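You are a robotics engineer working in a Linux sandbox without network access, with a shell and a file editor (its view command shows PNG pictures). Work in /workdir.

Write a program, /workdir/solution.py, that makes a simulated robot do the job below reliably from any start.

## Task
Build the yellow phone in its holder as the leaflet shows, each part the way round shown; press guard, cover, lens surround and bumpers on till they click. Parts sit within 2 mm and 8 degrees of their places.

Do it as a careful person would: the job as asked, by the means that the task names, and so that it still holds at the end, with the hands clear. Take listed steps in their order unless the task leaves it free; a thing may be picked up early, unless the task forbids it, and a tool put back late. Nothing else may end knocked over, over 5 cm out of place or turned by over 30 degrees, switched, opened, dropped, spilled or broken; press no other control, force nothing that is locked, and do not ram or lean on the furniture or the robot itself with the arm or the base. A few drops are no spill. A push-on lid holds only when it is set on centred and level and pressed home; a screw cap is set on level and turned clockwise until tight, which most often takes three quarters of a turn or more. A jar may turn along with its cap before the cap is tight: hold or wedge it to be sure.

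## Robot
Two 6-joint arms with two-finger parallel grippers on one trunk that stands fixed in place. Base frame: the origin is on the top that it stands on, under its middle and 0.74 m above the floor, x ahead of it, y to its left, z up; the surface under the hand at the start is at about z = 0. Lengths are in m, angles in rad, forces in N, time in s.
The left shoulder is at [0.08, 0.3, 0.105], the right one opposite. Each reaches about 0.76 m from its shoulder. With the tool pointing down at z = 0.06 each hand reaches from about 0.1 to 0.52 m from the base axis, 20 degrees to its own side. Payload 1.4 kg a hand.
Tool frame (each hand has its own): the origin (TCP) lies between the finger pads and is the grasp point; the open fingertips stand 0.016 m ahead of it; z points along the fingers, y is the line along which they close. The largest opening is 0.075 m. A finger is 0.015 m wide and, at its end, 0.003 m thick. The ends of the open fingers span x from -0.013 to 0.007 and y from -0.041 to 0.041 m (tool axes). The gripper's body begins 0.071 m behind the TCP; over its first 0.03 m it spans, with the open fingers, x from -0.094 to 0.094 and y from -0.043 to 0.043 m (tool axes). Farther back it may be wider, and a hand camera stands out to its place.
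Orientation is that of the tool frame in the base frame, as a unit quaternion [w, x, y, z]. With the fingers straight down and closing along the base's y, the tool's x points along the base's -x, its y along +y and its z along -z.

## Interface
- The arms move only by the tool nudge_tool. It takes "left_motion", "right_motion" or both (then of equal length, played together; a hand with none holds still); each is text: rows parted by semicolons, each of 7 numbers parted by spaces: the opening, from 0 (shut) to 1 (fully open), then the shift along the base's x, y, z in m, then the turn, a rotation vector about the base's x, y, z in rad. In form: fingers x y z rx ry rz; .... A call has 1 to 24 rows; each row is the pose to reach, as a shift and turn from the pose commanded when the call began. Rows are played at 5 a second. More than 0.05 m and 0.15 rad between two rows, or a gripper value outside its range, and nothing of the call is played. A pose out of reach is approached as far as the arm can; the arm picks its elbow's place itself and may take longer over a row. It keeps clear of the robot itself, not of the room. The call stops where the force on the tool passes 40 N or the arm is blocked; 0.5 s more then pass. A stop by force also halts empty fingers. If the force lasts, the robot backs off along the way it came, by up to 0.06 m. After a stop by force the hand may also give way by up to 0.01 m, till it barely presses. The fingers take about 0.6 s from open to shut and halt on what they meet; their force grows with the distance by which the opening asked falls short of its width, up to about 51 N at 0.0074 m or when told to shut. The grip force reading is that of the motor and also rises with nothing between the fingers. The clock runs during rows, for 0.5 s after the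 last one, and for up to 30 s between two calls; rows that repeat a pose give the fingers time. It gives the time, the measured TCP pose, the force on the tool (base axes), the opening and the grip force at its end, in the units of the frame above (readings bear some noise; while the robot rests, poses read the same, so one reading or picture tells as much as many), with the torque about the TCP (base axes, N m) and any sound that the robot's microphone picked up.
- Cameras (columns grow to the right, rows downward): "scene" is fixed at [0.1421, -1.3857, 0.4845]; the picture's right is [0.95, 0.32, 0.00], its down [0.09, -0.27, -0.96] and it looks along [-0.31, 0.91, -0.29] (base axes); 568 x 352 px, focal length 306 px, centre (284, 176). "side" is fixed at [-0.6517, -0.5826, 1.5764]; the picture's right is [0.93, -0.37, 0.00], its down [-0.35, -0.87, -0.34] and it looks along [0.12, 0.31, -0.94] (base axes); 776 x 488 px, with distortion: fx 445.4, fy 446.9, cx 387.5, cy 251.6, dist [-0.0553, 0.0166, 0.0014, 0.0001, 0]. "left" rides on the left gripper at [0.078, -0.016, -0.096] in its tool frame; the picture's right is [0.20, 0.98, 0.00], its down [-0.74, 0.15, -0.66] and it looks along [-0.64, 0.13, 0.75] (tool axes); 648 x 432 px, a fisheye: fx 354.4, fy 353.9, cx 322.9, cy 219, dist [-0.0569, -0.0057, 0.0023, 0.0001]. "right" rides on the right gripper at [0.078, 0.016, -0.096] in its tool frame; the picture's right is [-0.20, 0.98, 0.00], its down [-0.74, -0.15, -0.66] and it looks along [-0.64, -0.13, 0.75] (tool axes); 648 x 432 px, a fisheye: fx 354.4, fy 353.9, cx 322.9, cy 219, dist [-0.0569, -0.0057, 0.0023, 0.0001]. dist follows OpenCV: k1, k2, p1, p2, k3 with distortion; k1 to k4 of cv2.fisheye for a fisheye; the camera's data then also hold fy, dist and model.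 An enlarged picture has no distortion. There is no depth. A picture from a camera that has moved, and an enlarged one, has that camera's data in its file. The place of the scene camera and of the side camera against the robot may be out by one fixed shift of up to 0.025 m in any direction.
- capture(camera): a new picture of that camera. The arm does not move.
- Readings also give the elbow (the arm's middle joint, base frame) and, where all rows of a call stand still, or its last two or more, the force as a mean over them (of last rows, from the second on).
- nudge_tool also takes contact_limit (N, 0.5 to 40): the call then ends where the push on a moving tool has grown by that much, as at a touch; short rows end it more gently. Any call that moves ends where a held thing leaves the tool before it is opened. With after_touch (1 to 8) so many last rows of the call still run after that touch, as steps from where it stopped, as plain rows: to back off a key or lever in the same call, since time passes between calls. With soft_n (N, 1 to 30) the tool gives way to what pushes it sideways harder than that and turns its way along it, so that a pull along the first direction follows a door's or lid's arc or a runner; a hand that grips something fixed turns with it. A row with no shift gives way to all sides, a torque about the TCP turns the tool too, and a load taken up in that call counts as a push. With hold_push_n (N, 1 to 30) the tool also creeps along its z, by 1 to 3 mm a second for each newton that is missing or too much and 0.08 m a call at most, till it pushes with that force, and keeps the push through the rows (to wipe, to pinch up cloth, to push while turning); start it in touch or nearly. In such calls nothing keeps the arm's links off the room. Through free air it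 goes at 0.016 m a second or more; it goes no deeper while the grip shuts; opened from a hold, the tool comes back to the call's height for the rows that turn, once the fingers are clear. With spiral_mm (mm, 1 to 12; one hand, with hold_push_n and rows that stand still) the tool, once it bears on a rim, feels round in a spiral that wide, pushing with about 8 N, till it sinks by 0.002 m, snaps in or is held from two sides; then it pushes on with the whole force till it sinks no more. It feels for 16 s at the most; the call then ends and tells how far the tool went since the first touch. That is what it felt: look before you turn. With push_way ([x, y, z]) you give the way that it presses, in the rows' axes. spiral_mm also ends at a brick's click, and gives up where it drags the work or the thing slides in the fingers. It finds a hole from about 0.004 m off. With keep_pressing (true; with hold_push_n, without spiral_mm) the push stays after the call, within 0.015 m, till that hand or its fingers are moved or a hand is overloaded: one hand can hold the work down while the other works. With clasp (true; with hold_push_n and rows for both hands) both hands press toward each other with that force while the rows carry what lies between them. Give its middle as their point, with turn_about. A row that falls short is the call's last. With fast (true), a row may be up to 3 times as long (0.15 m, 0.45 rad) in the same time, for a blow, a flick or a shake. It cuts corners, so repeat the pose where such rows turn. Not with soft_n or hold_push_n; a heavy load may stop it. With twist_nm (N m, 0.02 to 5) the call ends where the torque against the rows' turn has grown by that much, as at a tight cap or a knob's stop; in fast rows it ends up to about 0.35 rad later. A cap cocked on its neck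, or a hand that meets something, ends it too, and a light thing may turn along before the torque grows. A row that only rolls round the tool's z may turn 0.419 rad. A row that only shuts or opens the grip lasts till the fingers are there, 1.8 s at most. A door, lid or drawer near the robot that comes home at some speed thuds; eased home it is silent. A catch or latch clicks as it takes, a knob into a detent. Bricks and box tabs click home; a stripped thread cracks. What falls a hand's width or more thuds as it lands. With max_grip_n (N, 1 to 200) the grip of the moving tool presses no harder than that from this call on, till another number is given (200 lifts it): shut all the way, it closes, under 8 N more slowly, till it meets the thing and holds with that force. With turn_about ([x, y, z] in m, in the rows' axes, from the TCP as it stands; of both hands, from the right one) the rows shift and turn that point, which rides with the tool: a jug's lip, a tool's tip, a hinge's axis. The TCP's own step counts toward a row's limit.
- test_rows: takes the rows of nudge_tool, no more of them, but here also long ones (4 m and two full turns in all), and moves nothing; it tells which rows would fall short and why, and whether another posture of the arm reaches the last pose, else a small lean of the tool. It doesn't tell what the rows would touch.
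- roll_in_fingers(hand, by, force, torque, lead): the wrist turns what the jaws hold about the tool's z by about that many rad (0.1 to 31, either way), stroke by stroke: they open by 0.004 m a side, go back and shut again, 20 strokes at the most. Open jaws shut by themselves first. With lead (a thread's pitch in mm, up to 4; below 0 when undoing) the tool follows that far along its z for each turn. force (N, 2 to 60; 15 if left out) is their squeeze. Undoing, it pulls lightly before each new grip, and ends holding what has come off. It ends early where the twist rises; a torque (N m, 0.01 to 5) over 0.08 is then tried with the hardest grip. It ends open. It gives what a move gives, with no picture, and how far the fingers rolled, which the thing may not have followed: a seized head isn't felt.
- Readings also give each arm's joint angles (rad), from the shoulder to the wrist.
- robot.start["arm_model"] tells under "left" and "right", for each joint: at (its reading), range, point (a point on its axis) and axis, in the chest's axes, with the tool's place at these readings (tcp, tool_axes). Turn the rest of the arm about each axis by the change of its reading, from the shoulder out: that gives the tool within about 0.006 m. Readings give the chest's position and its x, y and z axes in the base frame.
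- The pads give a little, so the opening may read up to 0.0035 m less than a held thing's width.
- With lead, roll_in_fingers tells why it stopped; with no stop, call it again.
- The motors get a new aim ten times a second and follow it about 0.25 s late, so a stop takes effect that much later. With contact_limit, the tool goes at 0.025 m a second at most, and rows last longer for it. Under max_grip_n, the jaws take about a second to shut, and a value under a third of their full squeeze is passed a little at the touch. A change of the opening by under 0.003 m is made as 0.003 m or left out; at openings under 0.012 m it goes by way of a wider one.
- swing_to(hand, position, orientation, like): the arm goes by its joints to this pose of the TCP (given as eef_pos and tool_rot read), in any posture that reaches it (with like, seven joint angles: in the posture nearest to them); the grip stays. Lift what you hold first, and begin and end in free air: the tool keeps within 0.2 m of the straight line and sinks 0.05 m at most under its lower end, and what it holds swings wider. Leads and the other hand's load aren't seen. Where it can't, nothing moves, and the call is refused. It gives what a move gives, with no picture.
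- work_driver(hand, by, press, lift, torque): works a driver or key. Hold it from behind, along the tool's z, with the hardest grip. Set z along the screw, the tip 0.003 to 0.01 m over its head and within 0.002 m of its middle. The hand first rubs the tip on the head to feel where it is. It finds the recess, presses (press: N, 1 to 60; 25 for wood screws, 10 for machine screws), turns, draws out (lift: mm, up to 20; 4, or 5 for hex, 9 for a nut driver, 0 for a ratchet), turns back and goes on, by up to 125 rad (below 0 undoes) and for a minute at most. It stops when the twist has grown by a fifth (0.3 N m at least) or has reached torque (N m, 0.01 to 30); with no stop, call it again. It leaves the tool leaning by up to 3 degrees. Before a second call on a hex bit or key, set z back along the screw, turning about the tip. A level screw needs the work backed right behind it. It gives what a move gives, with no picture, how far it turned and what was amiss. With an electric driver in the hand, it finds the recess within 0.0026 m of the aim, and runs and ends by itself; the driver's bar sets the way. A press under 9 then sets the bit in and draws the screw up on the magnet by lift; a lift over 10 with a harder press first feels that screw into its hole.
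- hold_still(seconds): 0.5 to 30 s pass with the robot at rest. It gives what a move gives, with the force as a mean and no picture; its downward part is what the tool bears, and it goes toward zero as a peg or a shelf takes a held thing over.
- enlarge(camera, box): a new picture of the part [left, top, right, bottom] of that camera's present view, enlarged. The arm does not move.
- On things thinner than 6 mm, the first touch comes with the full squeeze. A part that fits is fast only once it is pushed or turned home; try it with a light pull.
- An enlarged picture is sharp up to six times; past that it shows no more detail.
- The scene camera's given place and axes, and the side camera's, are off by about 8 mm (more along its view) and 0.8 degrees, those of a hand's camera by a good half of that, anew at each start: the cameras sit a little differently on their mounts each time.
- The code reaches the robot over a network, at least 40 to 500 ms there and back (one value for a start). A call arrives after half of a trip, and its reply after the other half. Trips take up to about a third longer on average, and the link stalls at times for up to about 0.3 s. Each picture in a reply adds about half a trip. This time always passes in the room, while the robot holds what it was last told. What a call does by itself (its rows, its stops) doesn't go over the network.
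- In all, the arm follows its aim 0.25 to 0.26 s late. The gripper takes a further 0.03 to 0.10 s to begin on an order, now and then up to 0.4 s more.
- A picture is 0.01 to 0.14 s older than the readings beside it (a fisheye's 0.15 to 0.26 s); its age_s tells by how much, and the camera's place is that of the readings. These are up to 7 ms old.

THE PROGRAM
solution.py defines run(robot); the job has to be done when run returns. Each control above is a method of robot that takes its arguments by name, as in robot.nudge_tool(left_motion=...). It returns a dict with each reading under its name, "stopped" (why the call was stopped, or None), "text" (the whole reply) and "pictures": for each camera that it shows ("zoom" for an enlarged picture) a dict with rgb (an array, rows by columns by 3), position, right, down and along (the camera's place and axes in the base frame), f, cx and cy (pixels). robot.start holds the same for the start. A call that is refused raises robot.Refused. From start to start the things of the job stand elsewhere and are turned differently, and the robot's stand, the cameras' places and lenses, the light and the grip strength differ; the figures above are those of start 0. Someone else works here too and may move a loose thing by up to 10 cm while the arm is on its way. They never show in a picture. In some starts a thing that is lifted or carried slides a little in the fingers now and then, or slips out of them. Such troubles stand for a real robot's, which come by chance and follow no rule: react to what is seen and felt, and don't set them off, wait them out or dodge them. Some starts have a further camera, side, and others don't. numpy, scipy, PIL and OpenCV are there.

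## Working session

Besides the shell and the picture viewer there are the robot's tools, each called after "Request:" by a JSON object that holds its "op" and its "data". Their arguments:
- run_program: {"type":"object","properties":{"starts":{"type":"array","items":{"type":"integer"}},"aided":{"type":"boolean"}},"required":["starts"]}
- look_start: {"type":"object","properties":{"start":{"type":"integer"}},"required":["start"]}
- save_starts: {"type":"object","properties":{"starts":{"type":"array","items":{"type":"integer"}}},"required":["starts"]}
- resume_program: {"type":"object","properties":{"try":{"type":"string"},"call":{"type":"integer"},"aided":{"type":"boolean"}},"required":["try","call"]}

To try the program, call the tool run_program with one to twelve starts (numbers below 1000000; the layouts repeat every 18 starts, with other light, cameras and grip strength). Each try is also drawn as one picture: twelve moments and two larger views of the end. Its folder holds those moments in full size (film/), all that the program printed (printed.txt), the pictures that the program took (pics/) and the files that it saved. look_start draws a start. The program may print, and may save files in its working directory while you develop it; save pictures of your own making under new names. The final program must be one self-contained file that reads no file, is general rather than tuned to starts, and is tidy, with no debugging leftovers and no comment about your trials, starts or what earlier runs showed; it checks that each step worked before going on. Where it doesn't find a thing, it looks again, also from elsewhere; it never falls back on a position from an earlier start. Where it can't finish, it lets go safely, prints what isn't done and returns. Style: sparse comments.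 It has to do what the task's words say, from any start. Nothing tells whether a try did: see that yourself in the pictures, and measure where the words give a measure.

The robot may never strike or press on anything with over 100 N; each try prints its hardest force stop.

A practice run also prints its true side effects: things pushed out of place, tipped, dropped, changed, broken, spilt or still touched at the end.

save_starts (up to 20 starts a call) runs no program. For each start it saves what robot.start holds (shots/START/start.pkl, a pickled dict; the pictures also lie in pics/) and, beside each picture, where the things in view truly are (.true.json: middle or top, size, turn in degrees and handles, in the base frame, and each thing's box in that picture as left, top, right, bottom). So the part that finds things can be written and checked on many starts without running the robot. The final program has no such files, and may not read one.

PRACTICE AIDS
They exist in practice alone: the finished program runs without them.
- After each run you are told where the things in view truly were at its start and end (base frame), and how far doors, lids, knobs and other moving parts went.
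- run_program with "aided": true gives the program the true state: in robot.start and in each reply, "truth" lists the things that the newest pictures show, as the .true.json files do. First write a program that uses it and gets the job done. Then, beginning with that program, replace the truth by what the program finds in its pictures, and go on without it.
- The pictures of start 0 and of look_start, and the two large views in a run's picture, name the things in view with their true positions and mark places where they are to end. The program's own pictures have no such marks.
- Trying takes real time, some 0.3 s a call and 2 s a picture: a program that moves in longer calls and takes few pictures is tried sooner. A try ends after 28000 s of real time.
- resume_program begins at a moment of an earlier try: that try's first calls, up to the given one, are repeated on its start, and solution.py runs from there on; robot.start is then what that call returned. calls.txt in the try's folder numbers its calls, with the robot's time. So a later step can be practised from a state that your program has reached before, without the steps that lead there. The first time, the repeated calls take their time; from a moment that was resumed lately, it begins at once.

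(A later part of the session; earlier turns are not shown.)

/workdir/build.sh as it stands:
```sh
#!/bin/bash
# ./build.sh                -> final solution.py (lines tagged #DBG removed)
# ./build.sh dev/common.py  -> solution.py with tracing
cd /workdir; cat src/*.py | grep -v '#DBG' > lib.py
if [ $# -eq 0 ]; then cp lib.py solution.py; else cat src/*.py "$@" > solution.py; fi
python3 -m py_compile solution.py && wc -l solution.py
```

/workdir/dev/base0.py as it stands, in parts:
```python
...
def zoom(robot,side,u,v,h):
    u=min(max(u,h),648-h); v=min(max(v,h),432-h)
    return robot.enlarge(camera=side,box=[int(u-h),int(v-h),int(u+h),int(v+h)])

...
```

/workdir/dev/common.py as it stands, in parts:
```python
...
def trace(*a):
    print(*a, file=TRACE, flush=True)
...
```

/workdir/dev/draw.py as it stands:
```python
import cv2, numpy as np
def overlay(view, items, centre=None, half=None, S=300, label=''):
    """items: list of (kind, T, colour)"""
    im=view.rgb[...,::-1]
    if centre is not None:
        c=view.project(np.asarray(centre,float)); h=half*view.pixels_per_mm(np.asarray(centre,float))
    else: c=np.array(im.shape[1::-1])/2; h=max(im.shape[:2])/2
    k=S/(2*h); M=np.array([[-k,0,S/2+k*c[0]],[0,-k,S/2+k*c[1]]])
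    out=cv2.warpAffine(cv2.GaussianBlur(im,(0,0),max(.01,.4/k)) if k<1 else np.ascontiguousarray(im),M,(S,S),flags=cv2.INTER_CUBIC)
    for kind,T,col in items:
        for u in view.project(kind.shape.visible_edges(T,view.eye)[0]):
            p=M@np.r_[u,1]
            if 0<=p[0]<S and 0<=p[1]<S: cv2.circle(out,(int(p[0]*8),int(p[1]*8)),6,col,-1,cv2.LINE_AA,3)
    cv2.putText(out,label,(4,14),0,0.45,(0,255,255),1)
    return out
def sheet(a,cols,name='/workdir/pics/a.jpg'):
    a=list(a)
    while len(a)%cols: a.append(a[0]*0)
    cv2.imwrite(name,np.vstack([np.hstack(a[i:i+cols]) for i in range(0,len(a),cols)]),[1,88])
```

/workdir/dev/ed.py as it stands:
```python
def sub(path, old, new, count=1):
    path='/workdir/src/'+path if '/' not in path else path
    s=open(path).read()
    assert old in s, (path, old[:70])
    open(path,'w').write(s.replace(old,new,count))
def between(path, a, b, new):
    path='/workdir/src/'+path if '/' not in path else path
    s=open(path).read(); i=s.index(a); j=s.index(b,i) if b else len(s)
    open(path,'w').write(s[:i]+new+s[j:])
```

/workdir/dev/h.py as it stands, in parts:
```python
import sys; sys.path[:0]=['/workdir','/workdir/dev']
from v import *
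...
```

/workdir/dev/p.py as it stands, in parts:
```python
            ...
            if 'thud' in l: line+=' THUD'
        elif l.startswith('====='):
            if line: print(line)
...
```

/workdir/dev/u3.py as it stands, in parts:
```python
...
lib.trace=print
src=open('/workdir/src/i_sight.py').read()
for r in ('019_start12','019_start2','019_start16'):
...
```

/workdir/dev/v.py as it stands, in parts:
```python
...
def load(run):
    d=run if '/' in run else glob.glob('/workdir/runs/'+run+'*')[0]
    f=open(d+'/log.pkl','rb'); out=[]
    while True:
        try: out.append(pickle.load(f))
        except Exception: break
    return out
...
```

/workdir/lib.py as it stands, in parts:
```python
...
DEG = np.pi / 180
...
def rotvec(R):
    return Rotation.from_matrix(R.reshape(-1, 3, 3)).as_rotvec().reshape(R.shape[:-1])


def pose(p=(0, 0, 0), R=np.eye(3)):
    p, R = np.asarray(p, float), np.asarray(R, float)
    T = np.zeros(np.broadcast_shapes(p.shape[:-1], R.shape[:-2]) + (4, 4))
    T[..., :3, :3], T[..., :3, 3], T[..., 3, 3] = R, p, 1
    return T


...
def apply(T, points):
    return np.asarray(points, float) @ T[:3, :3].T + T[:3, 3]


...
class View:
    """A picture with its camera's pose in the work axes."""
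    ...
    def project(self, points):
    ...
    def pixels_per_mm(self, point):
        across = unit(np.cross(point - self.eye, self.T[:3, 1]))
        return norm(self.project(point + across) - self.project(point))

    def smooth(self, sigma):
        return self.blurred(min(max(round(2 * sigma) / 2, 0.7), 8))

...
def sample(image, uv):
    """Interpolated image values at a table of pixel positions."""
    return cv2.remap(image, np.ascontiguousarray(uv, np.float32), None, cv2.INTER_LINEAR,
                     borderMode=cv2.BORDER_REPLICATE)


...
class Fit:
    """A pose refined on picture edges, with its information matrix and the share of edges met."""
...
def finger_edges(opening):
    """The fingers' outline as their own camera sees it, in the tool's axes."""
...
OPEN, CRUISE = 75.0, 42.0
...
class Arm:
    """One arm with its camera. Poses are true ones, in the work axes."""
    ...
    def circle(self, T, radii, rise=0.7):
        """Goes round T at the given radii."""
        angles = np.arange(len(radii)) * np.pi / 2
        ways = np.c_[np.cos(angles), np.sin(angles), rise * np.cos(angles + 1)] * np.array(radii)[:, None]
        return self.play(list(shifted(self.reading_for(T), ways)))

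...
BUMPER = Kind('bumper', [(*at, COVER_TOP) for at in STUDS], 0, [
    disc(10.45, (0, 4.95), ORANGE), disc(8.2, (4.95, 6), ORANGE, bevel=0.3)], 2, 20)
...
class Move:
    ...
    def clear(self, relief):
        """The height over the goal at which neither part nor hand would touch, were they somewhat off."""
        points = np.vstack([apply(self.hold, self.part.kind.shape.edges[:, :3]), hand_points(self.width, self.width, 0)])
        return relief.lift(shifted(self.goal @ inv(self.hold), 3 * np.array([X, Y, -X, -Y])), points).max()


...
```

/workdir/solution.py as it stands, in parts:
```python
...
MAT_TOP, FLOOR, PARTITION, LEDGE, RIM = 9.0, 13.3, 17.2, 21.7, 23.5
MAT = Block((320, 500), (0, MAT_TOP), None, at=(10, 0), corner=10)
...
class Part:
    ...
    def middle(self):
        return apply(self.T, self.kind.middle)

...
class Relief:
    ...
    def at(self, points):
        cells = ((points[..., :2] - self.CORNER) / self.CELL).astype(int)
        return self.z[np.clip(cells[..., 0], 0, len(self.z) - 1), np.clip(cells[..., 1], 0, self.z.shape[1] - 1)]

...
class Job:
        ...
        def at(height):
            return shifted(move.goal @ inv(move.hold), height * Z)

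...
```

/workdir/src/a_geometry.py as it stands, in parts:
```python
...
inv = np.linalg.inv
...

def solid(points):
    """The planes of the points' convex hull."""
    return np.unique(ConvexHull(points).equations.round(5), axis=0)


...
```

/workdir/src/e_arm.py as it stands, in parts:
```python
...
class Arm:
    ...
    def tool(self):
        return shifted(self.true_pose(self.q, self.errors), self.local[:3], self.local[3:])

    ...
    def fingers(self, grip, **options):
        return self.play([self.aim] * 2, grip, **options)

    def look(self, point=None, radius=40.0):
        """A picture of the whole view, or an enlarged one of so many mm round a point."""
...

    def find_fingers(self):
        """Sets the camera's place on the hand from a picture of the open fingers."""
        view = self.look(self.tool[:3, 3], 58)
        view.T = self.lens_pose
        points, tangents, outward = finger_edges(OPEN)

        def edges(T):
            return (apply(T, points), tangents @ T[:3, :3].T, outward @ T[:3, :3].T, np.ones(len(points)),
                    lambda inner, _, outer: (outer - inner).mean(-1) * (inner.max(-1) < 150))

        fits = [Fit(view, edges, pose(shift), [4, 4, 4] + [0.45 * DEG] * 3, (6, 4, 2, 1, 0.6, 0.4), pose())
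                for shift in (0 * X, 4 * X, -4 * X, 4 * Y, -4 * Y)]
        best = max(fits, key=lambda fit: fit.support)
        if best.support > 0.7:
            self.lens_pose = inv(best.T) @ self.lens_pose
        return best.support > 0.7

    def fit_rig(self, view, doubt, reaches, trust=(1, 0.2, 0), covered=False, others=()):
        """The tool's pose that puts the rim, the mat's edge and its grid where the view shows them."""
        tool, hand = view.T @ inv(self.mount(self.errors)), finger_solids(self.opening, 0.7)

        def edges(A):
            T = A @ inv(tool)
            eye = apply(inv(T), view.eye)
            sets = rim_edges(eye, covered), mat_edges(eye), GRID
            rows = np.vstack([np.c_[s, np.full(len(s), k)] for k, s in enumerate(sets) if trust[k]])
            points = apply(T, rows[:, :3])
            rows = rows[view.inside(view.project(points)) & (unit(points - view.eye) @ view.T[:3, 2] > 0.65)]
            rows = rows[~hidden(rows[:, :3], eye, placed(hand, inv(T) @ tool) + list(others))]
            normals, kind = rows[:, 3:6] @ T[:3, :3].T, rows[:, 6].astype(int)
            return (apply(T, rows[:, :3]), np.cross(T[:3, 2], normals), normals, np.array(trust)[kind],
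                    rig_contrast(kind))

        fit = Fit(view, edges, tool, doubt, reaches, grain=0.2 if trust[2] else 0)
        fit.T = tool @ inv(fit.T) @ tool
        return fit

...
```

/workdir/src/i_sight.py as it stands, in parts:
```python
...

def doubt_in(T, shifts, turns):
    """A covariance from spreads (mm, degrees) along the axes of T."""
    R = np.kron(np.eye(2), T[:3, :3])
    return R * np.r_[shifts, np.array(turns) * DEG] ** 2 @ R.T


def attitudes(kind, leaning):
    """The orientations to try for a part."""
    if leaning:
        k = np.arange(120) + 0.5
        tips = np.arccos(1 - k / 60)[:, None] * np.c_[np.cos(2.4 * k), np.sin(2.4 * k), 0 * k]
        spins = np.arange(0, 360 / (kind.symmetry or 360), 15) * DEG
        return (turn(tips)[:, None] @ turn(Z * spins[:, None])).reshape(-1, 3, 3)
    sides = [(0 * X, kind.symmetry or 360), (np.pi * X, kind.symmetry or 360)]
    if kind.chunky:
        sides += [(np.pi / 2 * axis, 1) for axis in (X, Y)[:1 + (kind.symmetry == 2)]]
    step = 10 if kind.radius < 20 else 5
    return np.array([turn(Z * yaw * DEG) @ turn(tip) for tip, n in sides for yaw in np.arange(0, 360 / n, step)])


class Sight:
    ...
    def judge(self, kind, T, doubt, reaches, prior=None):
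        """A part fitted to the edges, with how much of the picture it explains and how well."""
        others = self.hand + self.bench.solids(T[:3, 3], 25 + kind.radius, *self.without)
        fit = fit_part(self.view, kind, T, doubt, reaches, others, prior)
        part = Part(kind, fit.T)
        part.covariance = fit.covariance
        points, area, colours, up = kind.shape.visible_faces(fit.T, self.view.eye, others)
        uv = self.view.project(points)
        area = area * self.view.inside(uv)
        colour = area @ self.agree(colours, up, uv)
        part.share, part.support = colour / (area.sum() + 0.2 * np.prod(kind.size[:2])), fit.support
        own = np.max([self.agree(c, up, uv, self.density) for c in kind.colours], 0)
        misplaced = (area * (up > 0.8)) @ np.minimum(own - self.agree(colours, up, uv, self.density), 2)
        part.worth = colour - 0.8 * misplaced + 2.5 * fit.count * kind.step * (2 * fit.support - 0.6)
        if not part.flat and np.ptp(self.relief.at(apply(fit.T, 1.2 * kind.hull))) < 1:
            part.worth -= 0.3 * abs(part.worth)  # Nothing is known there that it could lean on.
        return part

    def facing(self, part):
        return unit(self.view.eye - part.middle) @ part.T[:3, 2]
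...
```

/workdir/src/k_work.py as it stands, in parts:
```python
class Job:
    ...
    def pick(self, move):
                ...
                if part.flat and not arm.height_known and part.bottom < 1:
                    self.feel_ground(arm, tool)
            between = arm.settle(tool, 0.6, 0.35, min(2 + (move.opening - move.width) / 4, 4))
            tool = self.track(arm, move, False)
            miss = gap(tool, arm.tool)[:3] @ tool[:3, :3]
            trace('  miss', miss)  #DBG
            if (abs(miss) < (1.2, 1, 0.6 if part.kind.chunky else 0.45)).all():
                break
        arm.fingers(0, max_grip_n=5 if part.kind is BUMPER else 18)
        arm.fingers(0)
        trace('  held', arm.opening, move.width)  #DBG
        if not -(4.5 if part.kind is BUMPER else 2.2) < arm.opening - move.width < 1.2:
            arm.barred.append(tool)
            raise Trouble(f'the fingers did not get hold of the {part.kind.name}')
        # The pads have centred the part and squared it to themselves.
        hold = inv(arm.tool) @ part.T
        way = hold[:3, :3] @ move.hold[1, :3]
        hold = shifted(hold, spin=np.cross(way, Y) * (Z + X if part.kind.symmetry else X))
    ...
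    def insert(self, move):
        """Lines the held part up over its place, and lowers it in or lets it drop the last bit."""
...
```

```bash
cd /workdir && cat > dev/t23.py <<'EOF'
from h import *
import glob
from PIL import Image
from draw import *
def pic(n):
    j=json.load(open(n[:-4]+'.json')); j={k:(np.array(v) if isinstance(v,list) else v) for k,v in j.items()}; j['rgb']=np.array(Image.open(n).convert('RGB')); return j
robot=types.SimpleNamespace(start=pickle.load(open('shots/28/start.pkl','rb')))
arm=Arm(robot,'left',None); print(arm.lens_pose)
points, tangents, outward = finger_edges(OPEN)
def edges(T):
    return (apply(T, points), tangents @ T[:3, :3].T, outward @ T[:3, :3].T, np.ones(len(points)), lambda inner, _, outer: (outer - inner).mean(-1) * (inner.max(-1) < 150))
ims=[]
for n in sorted(glob.glob('runs/029_start28/pics/*zoom.png'))[:2]:
    view=View(pic(n),arm.lens_pose)
    fits = [Fit(view, edges, pose(shift), [4, 4, 4] + [0.45 * DEG] * 3, (6, 4, 2, 1, 0.6, 0.4), pose()) for shift in (0 * X, 4 * X, -4 * X, 4 * Y, -4 * Y)]
    for f in fits: print(round(f.support,2), f.T[:3,3], rotvec(f.T[:3,:3])/DEG)
    best=max(fits,key=lambda f:f.support); im=view.rgb.copy()
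    for T,c in ((pose(),(255,0,0)),(best.T,(0,255,0))):
        for u in view.project(apply(T,points)): cv2.circle(im,tuple(u.round().astype(int)),1,c,-1)
    ims.append(im)
Image.fromarray(np.hstack(ims)).save('pics/a.jpg')
EOF
python3 dev/t23.py
```

```text
[[   0.2    -0.74   -0.64   78.84]
 [   0.98    0.15    0.13  -15.89]
 [  -0.     -0.66    0.75 -112.98]
 [   0.      0.      0.      1.  ]]
0.47 [4.65 2.56 3.13] [ 0.03 -0.02 -0.22]
0.47 [4.59 2.55 3.23] [ 0.04 -0.02 -0.22]
0.47 [4.65 2.57 3.13] [ 0.03 -0.02 -0.22]
0.46 [4.59 2.55 3.24] [ 0.04 -0.02 -0.22]
0.15 [-0.92 -1.39  0.78] [-0.04 -0.01  0.04]
0.6 [5.71 2.84 1.41] [-0.04 -0.04 -0.19]
0.6 [5.7  2.83 1.42] [-0.04 -0.04 -0.19]
0.6 [5.71 2.84 1.39] [-0.04 -0.04 -0.19]
0.59 [5.7  2.83 1.43] [-0.04 -0.04 -0.2 ]
0.22 [ 3.88  1.11 -2.1 ] [-0.06 -0.02  0.03]
```

View /workdir/pics/a.jpg

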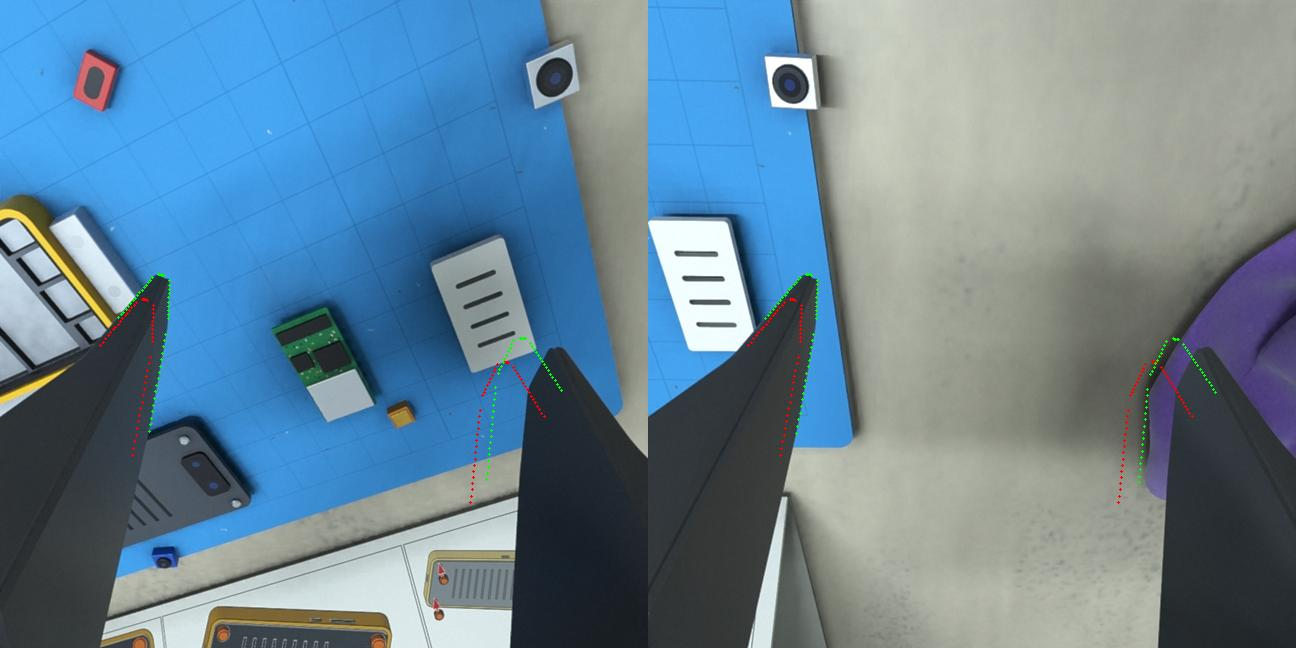

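```bash
cd /workdir && cat > /tmp/ed1.py <<'EOF'
import sys; sys.path.insert(0,'/workdir/dev')
from ed import *
between('e_arm.py','    def find_fingers(','    def fit_rig(','''    def find_fingers(self):
        """Sets the camera's place on the hand from a picture of the open fingers."""
        view = self.look(self.tool[:3, 3], 64)
        view.T = self.lens_pose
        points, tangents, outward = finger_edges(OPEN)

        def contrast(inner, _, outer):
            return (outer - inner).mean(-1) * (inner.max(-1) < 150)

        def edges(T):
            return apply(T, points), tangents @ T[:3, :3].T, outward @ T[:3, :3].T, np.ones(len(points)), contrast

        shifts = np.mgrid[-15:16:1.5, -15:16:1.5, -27:28:3].reshape(3, -1).T @ view.T[:3, :3].T
        image = view.smooth(0.5 * view.pixels_per_mm(0 * Z))
        inner, outer = (sample(image, view.project(points + side * outward + shifts[:, None])) for side in (-1.2, 1.2))
        scores = np.clip(contrast(inner, None, outer), -20, 25).mean(1)
        doubt = doubt_in(view.T, (5, 5, 9), [0.45] * 3)
        best = max((Fit(view, edges, pose(shift), doubt, (3, 2, 1, 0.6, 0.4), pose()) for shift in shifts[np.argsort(-scores)[:6]]),
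                   key=lambda fit: fit.support)
        trace('fingers %.2f' % best.support, best.T[:3, 3] @ view.T[:3, :3])  #DBG
        if best.support > 0.7:
            self.lens_pose = inv(best.T) @ self.lens_pose
        return best.support > 0.7

''')
s=open('/workdir/src/i_sight.py').read()
i=s.index('def doubt_in('); j=s.index('def attitudes(')
block=s[i:j]; open('/workdir/src/i_sight.py','w').write(s[:i]+s[j:])
sub('a_geometry.py','def solid(',block+'def solid(')
sub('k_work.py',"""        arm.fingers(0, max_grip_n=5 if part.kind is BUMPER else 18)
""","""        # Rubber is met gently, lest it shoot out of the fingers.
        arm.fingers(7, max_grip_n=5) if part.kind is BUMPER else arm.fingers(0, max_grip_n=18)
""")
sub('k_work.py',"""        arm.fingers(7, max_grip_n=5) if part.kind is BUMPER else arm.fingers(0, max_grip_n=18)
""","""        grip, force = (7, 5) if part.kind is BUMPER else (0, 18)
        arm.fingers(grip, max_grip_n=force)
""")
EOF
python3 /tmp/ed1.py && ./build.sh; cat > dev/t24.py <<'EOF'
from h import *
import glob, lib
from PIL import Image
def pic(n):
    j=json.load(open(n[:-4]+'.json')); j={k:(np.array(v) if isinstance(v,list) else v) for k,v in j.items()}; j['rgb']=np.array(Image.open(n).convert('RGB')); return j
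_F=lib.Fit; best=[]
class F(_F):
    def __init__(s,*a,**k): _F.__init__(s,*a,**k); best.append(s)
lib.Fit=F
def test(s,side,p):
    robot=types.SimpleNamespace(start=pickle.load(open(f'shots/{s}/start.pkl','rb')))
    arm=Arm(robot,side,None); L=arm.lens_pose.copy(); best.clear()
    arm.look=lambda *a: View(p or robot.start['pictures'][side],None)
    ok=arm.find_fingers(); b=max(best,key=lambda f:f.support)
    return '%s%s %s %.2f %s'%(s,side[0],'' if ok else 'FAIL',b.support,(b.T[:3,3]@L[:3,:3]).round(1))
for n in sorted(glob.glob('runs/029_start28/pics/*zoom.png'))[:4]: print(test(28,'left',pic(n)))
for s in sorted(int(d.split('/')[-1]) for d in glob.glob('shots/*')): print(test(s,'left',None),'|',test(s,'right',None))
EOF
```

```text
2113 solution.py
```

Request:
{"op": "save_starts", "data": {"starts": [100,101,102,103,104,105,106,107,108,109,110,111,112,113,114,115,116,117,118,119]}}

```text
shots/100: start.pkl, pics/000_scene.true.json, pics/000_right.true.json, pics/000_left.true.json, pics/000_side.true.json
shots/101: start.pkl, pics/000_scene.true.json, pics/000_right.true.json, pics/000_left.true.json, pics/000_side.true.json
shots/102: start.pkl, pics/000_scene.true.json, pics/000_right.true.json, pics/000_left.true.json, pics/000_side.true.json
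shots/103: start.pkl, pics/000_scene.true.json, pics/000_right.true.json, pics/000_left.true.json, pics/000_side.true.json
shots/104: start.pkl, pics/000_scene.true.json, pics/000_right.true.json, pics/000_left.true.json, pics/000_side.true.json
shots/105: start.pkl, pics/000_scene.true.json, pics/000_right.true.json, pics/000_left.true.json, pics/000_side.true.json
shots/106: start.pkl, pics/000_scene.true.json, pics/000_right.true.json, pics/000_left.true.json, pics/000_side.true.json
shots/107: start.pkl, pics/000_scene.true.json, pics/000_right.true.json, pics/000_left.true.json, pics/000_side.true.json
shots/108: start.pkl, pics/000_scene.true.json, pics/000_right.true.json, pics/000_left.true.json, pics/000_side.true.json
shots/109: start.pkl, pics/000_scene.true.json, pics/000_right.true.json, pics/000_left.true.json, pics/000_side.true.json
shots/110: start.pkl, pics/000_scene.true.json, pics/000_right.true.json, pics/000_left.true.json, pics/000_side.true.json
shots/111: start.pkl, pics/000_scene.true.json, pics/000_right.true.json, pics/000_left.true.json, pics/000_side.true.json
shots/112: start.pkl, pics/000_scene.true.json, pics/000_right.true.json, pics/000_left.true.json, pics/000_side.true.json
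shots/113: start.pkl, pics/000_scene.true.json, pics/000_right.true.json, pics/000_left.true.json, pics/000_side.true.json
shots/114: start.pkl, pics/000_scene.true.json, pics/000_right.true.json, pics/000_left.true.json, pics/000_side.true.json
shots/115: start.pkl, pics/000_scene.true.json, pics/000_right.true.json, pics/000_left.true.json, pics/000_side.true.json
shots/116: start.pkl, pics/000_scene.true.json, pics/000_right.true.json, pics/000_left.true.json, pics/000_side.true.json
shots/117: start.pkl, pics/000_scene.true.json, pics/000_right.true.json, pics/000_left.true.json, pics/000_side.true.json
shots/118: start.pkl, pics/000_scene.true.json, pics/000_right.true.json, pics/000_left.true.json, pics/000_side.true.json
shots/119: start.pkl, pics/000_scene.true.json, pics/000_right.true.json, pics/000_left.true.json, pics/000_side.true.json
```

Request:
{"op": "save_starts", "data": {"starts": [120,121,122,123,124,125,126,127,128,129,130,131,132,133,134,135,136,137,138,139]}}

```text
shots/120: start.pkl, pics/000_scene.true.json, pics/000_right.true.json, pics/000_left.true.json, pics/000_side.true.json
shots/121: start.pkl, pics/000_scene.true.json, pics/000_right.true.json, pics/000_left.true.json, pics/000_side.true.json
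shots/122: start.pkl, pics/000_scene.true.json, pics/000_right.true.json, pics/000_left.true.json, pics/000_side.true.json
shots/123: start.pkl, pics/000_scene.true.json, pics/000_right.true.json, pics/000_left.true.json, pics/000_side.true.json
shots/124: start.pkl, pics/000_scene.true.json, pics/000_right.true.json, pics/000_left.true.json, pics/000_side.true.json
shots/125: start.pkl, pics/000_scene.true.json, pics/000_right.true.json, pics/000_left.true.json, pics/000_side.true.json
shots/126: start.pkl, pics/000_scene.true.json, pics/000_right.true.json, pics/000_left.true.json, pics/000_side.true.json
shots/127: start.pkl, pics/000_scene.true.json, pics/000_right.true.json, pics/000_left.true.json, pics/000_side.true.json
shots/128: start.pkl, pics/000_scene.true.json, pics/000_right.true.json, pics/000_left.true.json, pics/000_side.true.json
shots/129: start.pkl, pics/000_scene.true.json, pics/000_right.true.json, pics/000_left.true.json, pics/000_side.true.json
shots/130: start.pkl, pics/000_scene.true.json, pics/000_right.true.json, pics/000_left.true.json, pics/000_side.true.json
shots/131: start.pkl, pics/000_scene.true.json, pics/000_right.true.json, pics/000_left.true.json, pics/000_side.true.json
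shots/132: start.pkl, pics/000_scene.true.json, pics/000_right.true.json, pics/000_left.true.json, pics/000_side.true.json
shots/133: start.pkl, pics/000_scene.true.json, pics/000_right.true.json, pics/000_left.true.json, pics/000_side.true.json
shots/134: start.pkl, pics/000_scene.true.json, pics/000_right.true.json, pics/000_left.true.json, pics/000_side.true.json
shots/135: start.pkl, pics/000_scene.true.json, pics/000_right.true.json, pics/000_left.true.json, pics/000_side.true.json
shots/136: start.pkl, pics/000_scene.true.json, pics/000_right.true.json, pics/000_left.true.json, pics/000_side.true.json
shots/137: start.pkl, pics/000_scene.true.json, pics/000_right.true.json, pics/000_left.true.json, pics/000_side.true.json
shots/138: start.pkl, pics/000_scene.true.json, pics/000_right.true.json, pics/000_left.true.json, pics/000_side.true.json
shots/139: start.pkl, pics/000_scene.true.json, pics/000_right.true.json, pics/000_left.true.json, pics/000_side.true.json
```

```bash
cd /workdir && python3 dev/t24.py
```

```text
28l  0.94 [  6.7  -2.  -13.2]
28l  0.95 [  6.7  -2.  -13.2]
28l  0.97 [  6.7  -2.  -13.2]
28l  0.98 [  6.7  -2.  -13.2]
0l  0.96 [ 2.   3.9 -0.6] | 0r  0.98 [-0.6 -0.6 -5.7]
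1l  1.00 [-1.1 -3.  -1.7] | 1r  1.00 [ 0.8 -3.5  1.2]
2l  0.97 [-1.3  1.  -5.5] | 2r  1.00 [-0.3 -5.3  2.6]
3l  0.78 [ 1.4  4.4 -3.5] | 3r  0.85 [ 0.1 -3.4 -8.4]
4l  0.99 [3.3 1.  3.1] | 4r  0.98 [ -0.4   3.5 -10.9]
5l  0.98 [ 1.2 -1.1 -2.8] | 5r  0.99 [0.5 4.7 0.7]
6l  0.99 [ 1.5 -6.4  8.4] | 6r  0.98 [-1.5 -2.2 -4. ]
7l  0.93 [ 0.3 -2.1 11.7] | 7r  0.99 [6.1 0.3 0.4]
8l  0.99 [-8.3  0.5 -1.1] | 8r  0.99 [-2.9 -0.4 -0. ]
9l  0.80 [ 0.6 -2.7  3.5] | 9r  0.88 [ 0.4 -2.4 -8.5]
10l  1.00 [-0.8 -3.2  2.7] | 10r  0.91 [ 4.4  3.1 -3.1]
11l  0.95 [-0.7 -3.5 -6.1] | 11r  0.90 [ 0.1 -6.2 -0.5]
12l  1.00 [-2.   0.1 -7.2] | 12r  0.97 [-2.6  2.7 -4.1]
13l  0.95 [0.3 0.4 2.3] | 13r  0.98 [ 3.  -2.4 -5.1]
14l  0.96 [-0.2  1.7  0.3] | 14r  1.00 [ 3.5  0.6 -7.6]
15l  0.83 [ 0.7  0.  -9.1] | 15r  1.00 [0.6 0.5 3.1]
16l FAIL 0.65 [-0.8  2.6  4.5] | 16r  0.93 [-1.1  1.5 -4.6]
17l  0.73 [-3.9 -4.8  1.6] | 17r  0.97 [-3.5 -1.3 -7.7]
28l  1.00 [  6.6  -2.  -13.3] | 28r  0.91 [6.1 0.1 0.7]
100l  1.00 [4.1 0.9 0.9] | 100r  0.95 [ 2.4 -2.4 -4.3]
101l  0.97 [-3.3 -0.1  4.2] | 101r  0.97 [ 3.4 -0.9  3.6]
102l  1.00 [ 2.8 -3.8  8.7] | 102r  0.98 [ 3.3  8.3 -5.3]
103l  1.00 [-4.2  1.1  7.2] | 103r  0.97 [ 3.8 -3.7  4. ]
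104l  0.91 [4.1 1.4 0.6] | 104r  0.99 [ 0.8  5.8 -2.4]
105l  0.82 [ 0.8  0.3 -7.1] | 105r  0.99 [-2.7 -3.5 -9. ]
106l  0.88 [ 1.4  1.5 -3.5] | 106r  0.97 [ 1.4 -1.6  1. ]
107l  0.74 [-1.6  3.3 -7.6] | 107r  1.00 [-2.   2.1 -1.8]
108l  0.93 [-2.7  5.5 -3. ] | 108r  0.93 [-0.4 -5.4  4.6]
109l  0.99 [-1.  -5.3 -5. ] | 109r  0.99 [-1.9 -4.6  6.5]
110l  1.00 [ 4.2  1.2 -5.2] | 110r  1.00 [-3.5 -1.2 -3.7]
111l  0.70 [-3.6  3.1  3.3] | 111r  0.81 [ 4.1 -1.8 -4.6]
112l  1.00 [-1.5  1.9 -2.4] | 112r  1.00 [-2.5  4.   4.9]
113l  0.95 [ 4.3 -2.1  0.1] | 113r  0.98 [-2.3  3.7 -0.8]
114l  0.98 [ 1.  -4.   4.4] | 114r  1.00 [ 0.1  2.9 -0.9]
115l  0.91 [-0.  -0.6 -8. ] | 115r  0.99 [-3.   1.6 -1.3]
116l  0.99 [-1.4 -0.3  2.4] | 116r  1.00 [-2.4  1.8  0.7]
117l  0.86 [-4.8 -2.1 -3.7] | 117r  0.89 [-2.3  2.6  7.6]
118l  1.00 [-0.8 -4.1  7.4] | 118r  0.87 [-4.1  1.  -4.5]
119l  0.91 [-3.9  1.9 -6.9] | 119r  0.96 [ 4.4  2.9 -8.4]
120l  0.99 [-1.2  2.7 -1.8] | 120r  0.91 [ 0.3 -4.9 -6.3]
121l  1.00 [-2.   0.4 -4.9] | 121r  0.93 [-1.7  1.9 -4.6]
122l  0.91 [ 5.6 -5.8  0.4] | 122r  1.00 [-0.2  0.2 -8.3]
123l  0.89 [3.4 4.7 4.7] | 123r  1.00 [ 1.4 -1.3 -8.2]
124l  0.89 [ 2.2 -0.9  3. ] | 124r  1.00 [ 1.6  0.3 -3.9]
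125l  0.76 [-9.  -2.5 -2.9] | 125r  1.00 [ 1.3 -3.5  3.5]
126l  0.95 [-6.  -0.3  0.1] | 126r  0.99 [1.1 0.9 1.3]
127l  0.83 [-1.4 -1.9  0.8] | 127r  1.00 [-3.3 -0.4 -0.8]
128l  0.98 [-2.  -2.2  0.9] | 128r  0.98 [  5.3   2.6 -16.3]
129l  0.73 [-3.4 -0.  -1. ] | 129r  0.84 [ 0.9 -3.3  3.5]
130l  1.00 [-1.3  2.8  5.3] | 130r  1.00 [-1.7  1.8  6.1]
131l  0.96 [0.8 0.3 1.3] | 131r  0.98 [-1.   2.9 -0.7]
132l  0.94 [ 2.8 -1.5 -8.3] | 132r  1.00 [ 2.9 -1.6  0.1]
133l  0.95 [ 1.5  2.1 -0.8] | 133r  0.99 [-3.6  1.1 -6.8]
134l  1.00 [ 3.5  0.1 -6.9] | 134r  1.00 [ 1.4  2.9 -7.8]
135l  0.82 [  2.5   3.5 -14.2] | 135r  0.90 [-0.7  3.7 -3.7]
136l  1.00 [-0.5 -1.8 -2.9] | 136r  0.95 [-1.   0.4  0.5]
137l  0.95 [ 2.5  8.1 -6. ] | 137r  1.00 [4.1 3.1 6.4]
138l  1.00 [-2.9  3.3 -6.9] | 138r  0.96 [ 0.9  6.2 -8.9]
139l  0.93 [  2.6   0.9 -10. ] | 139r  0.97 [0.6 3.3 5.6]
```

```bash
cd /workdir && cat > /tmp/ed1.py <<'EOF'
import sys; sys.path.insert(0,'/workdir/dev')
from ed import *
sub('i_sight.py',"""            part.worth -= 0.3 * abs(part.worth)  # Nothing is known there that it could lean on.
""","""            part.worth -= 0.3 * abs(part.worth)  # Nothing is known there that it could lean on.
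        if part.middle[0] > MAT.at[0] + MAT.half[0] + 5 and part.bottom > MAT_TOP:
            part.worth = part.support = 0  # Only a drawing in the leaflet.
""")
sub('/workdir/dev/p.py',"        elif l.startswith('====='):","""        elif l.startswith('===== shove'): line+=' SHOVE'
        elif 'STRAY' in l: line+=' STRAY'
        elif l.startswith('fingers'): line+=' '+l[:12]
        elif l.startswith('====='):""")
EOF
python3 /tmp/ed1.py && ./build.sh dev/common.py; cp solution.py /tmp/solution_030.py; nproc; free -g; df -h . | tail -1
```

```text
2187 solution.py
2
               total        used        free      shared  buff/cache   available
Mem:               3           0           3           0           0           3
Swap:              0           0           0
/dev/vda        252G  8.6G   73G  11% /
```

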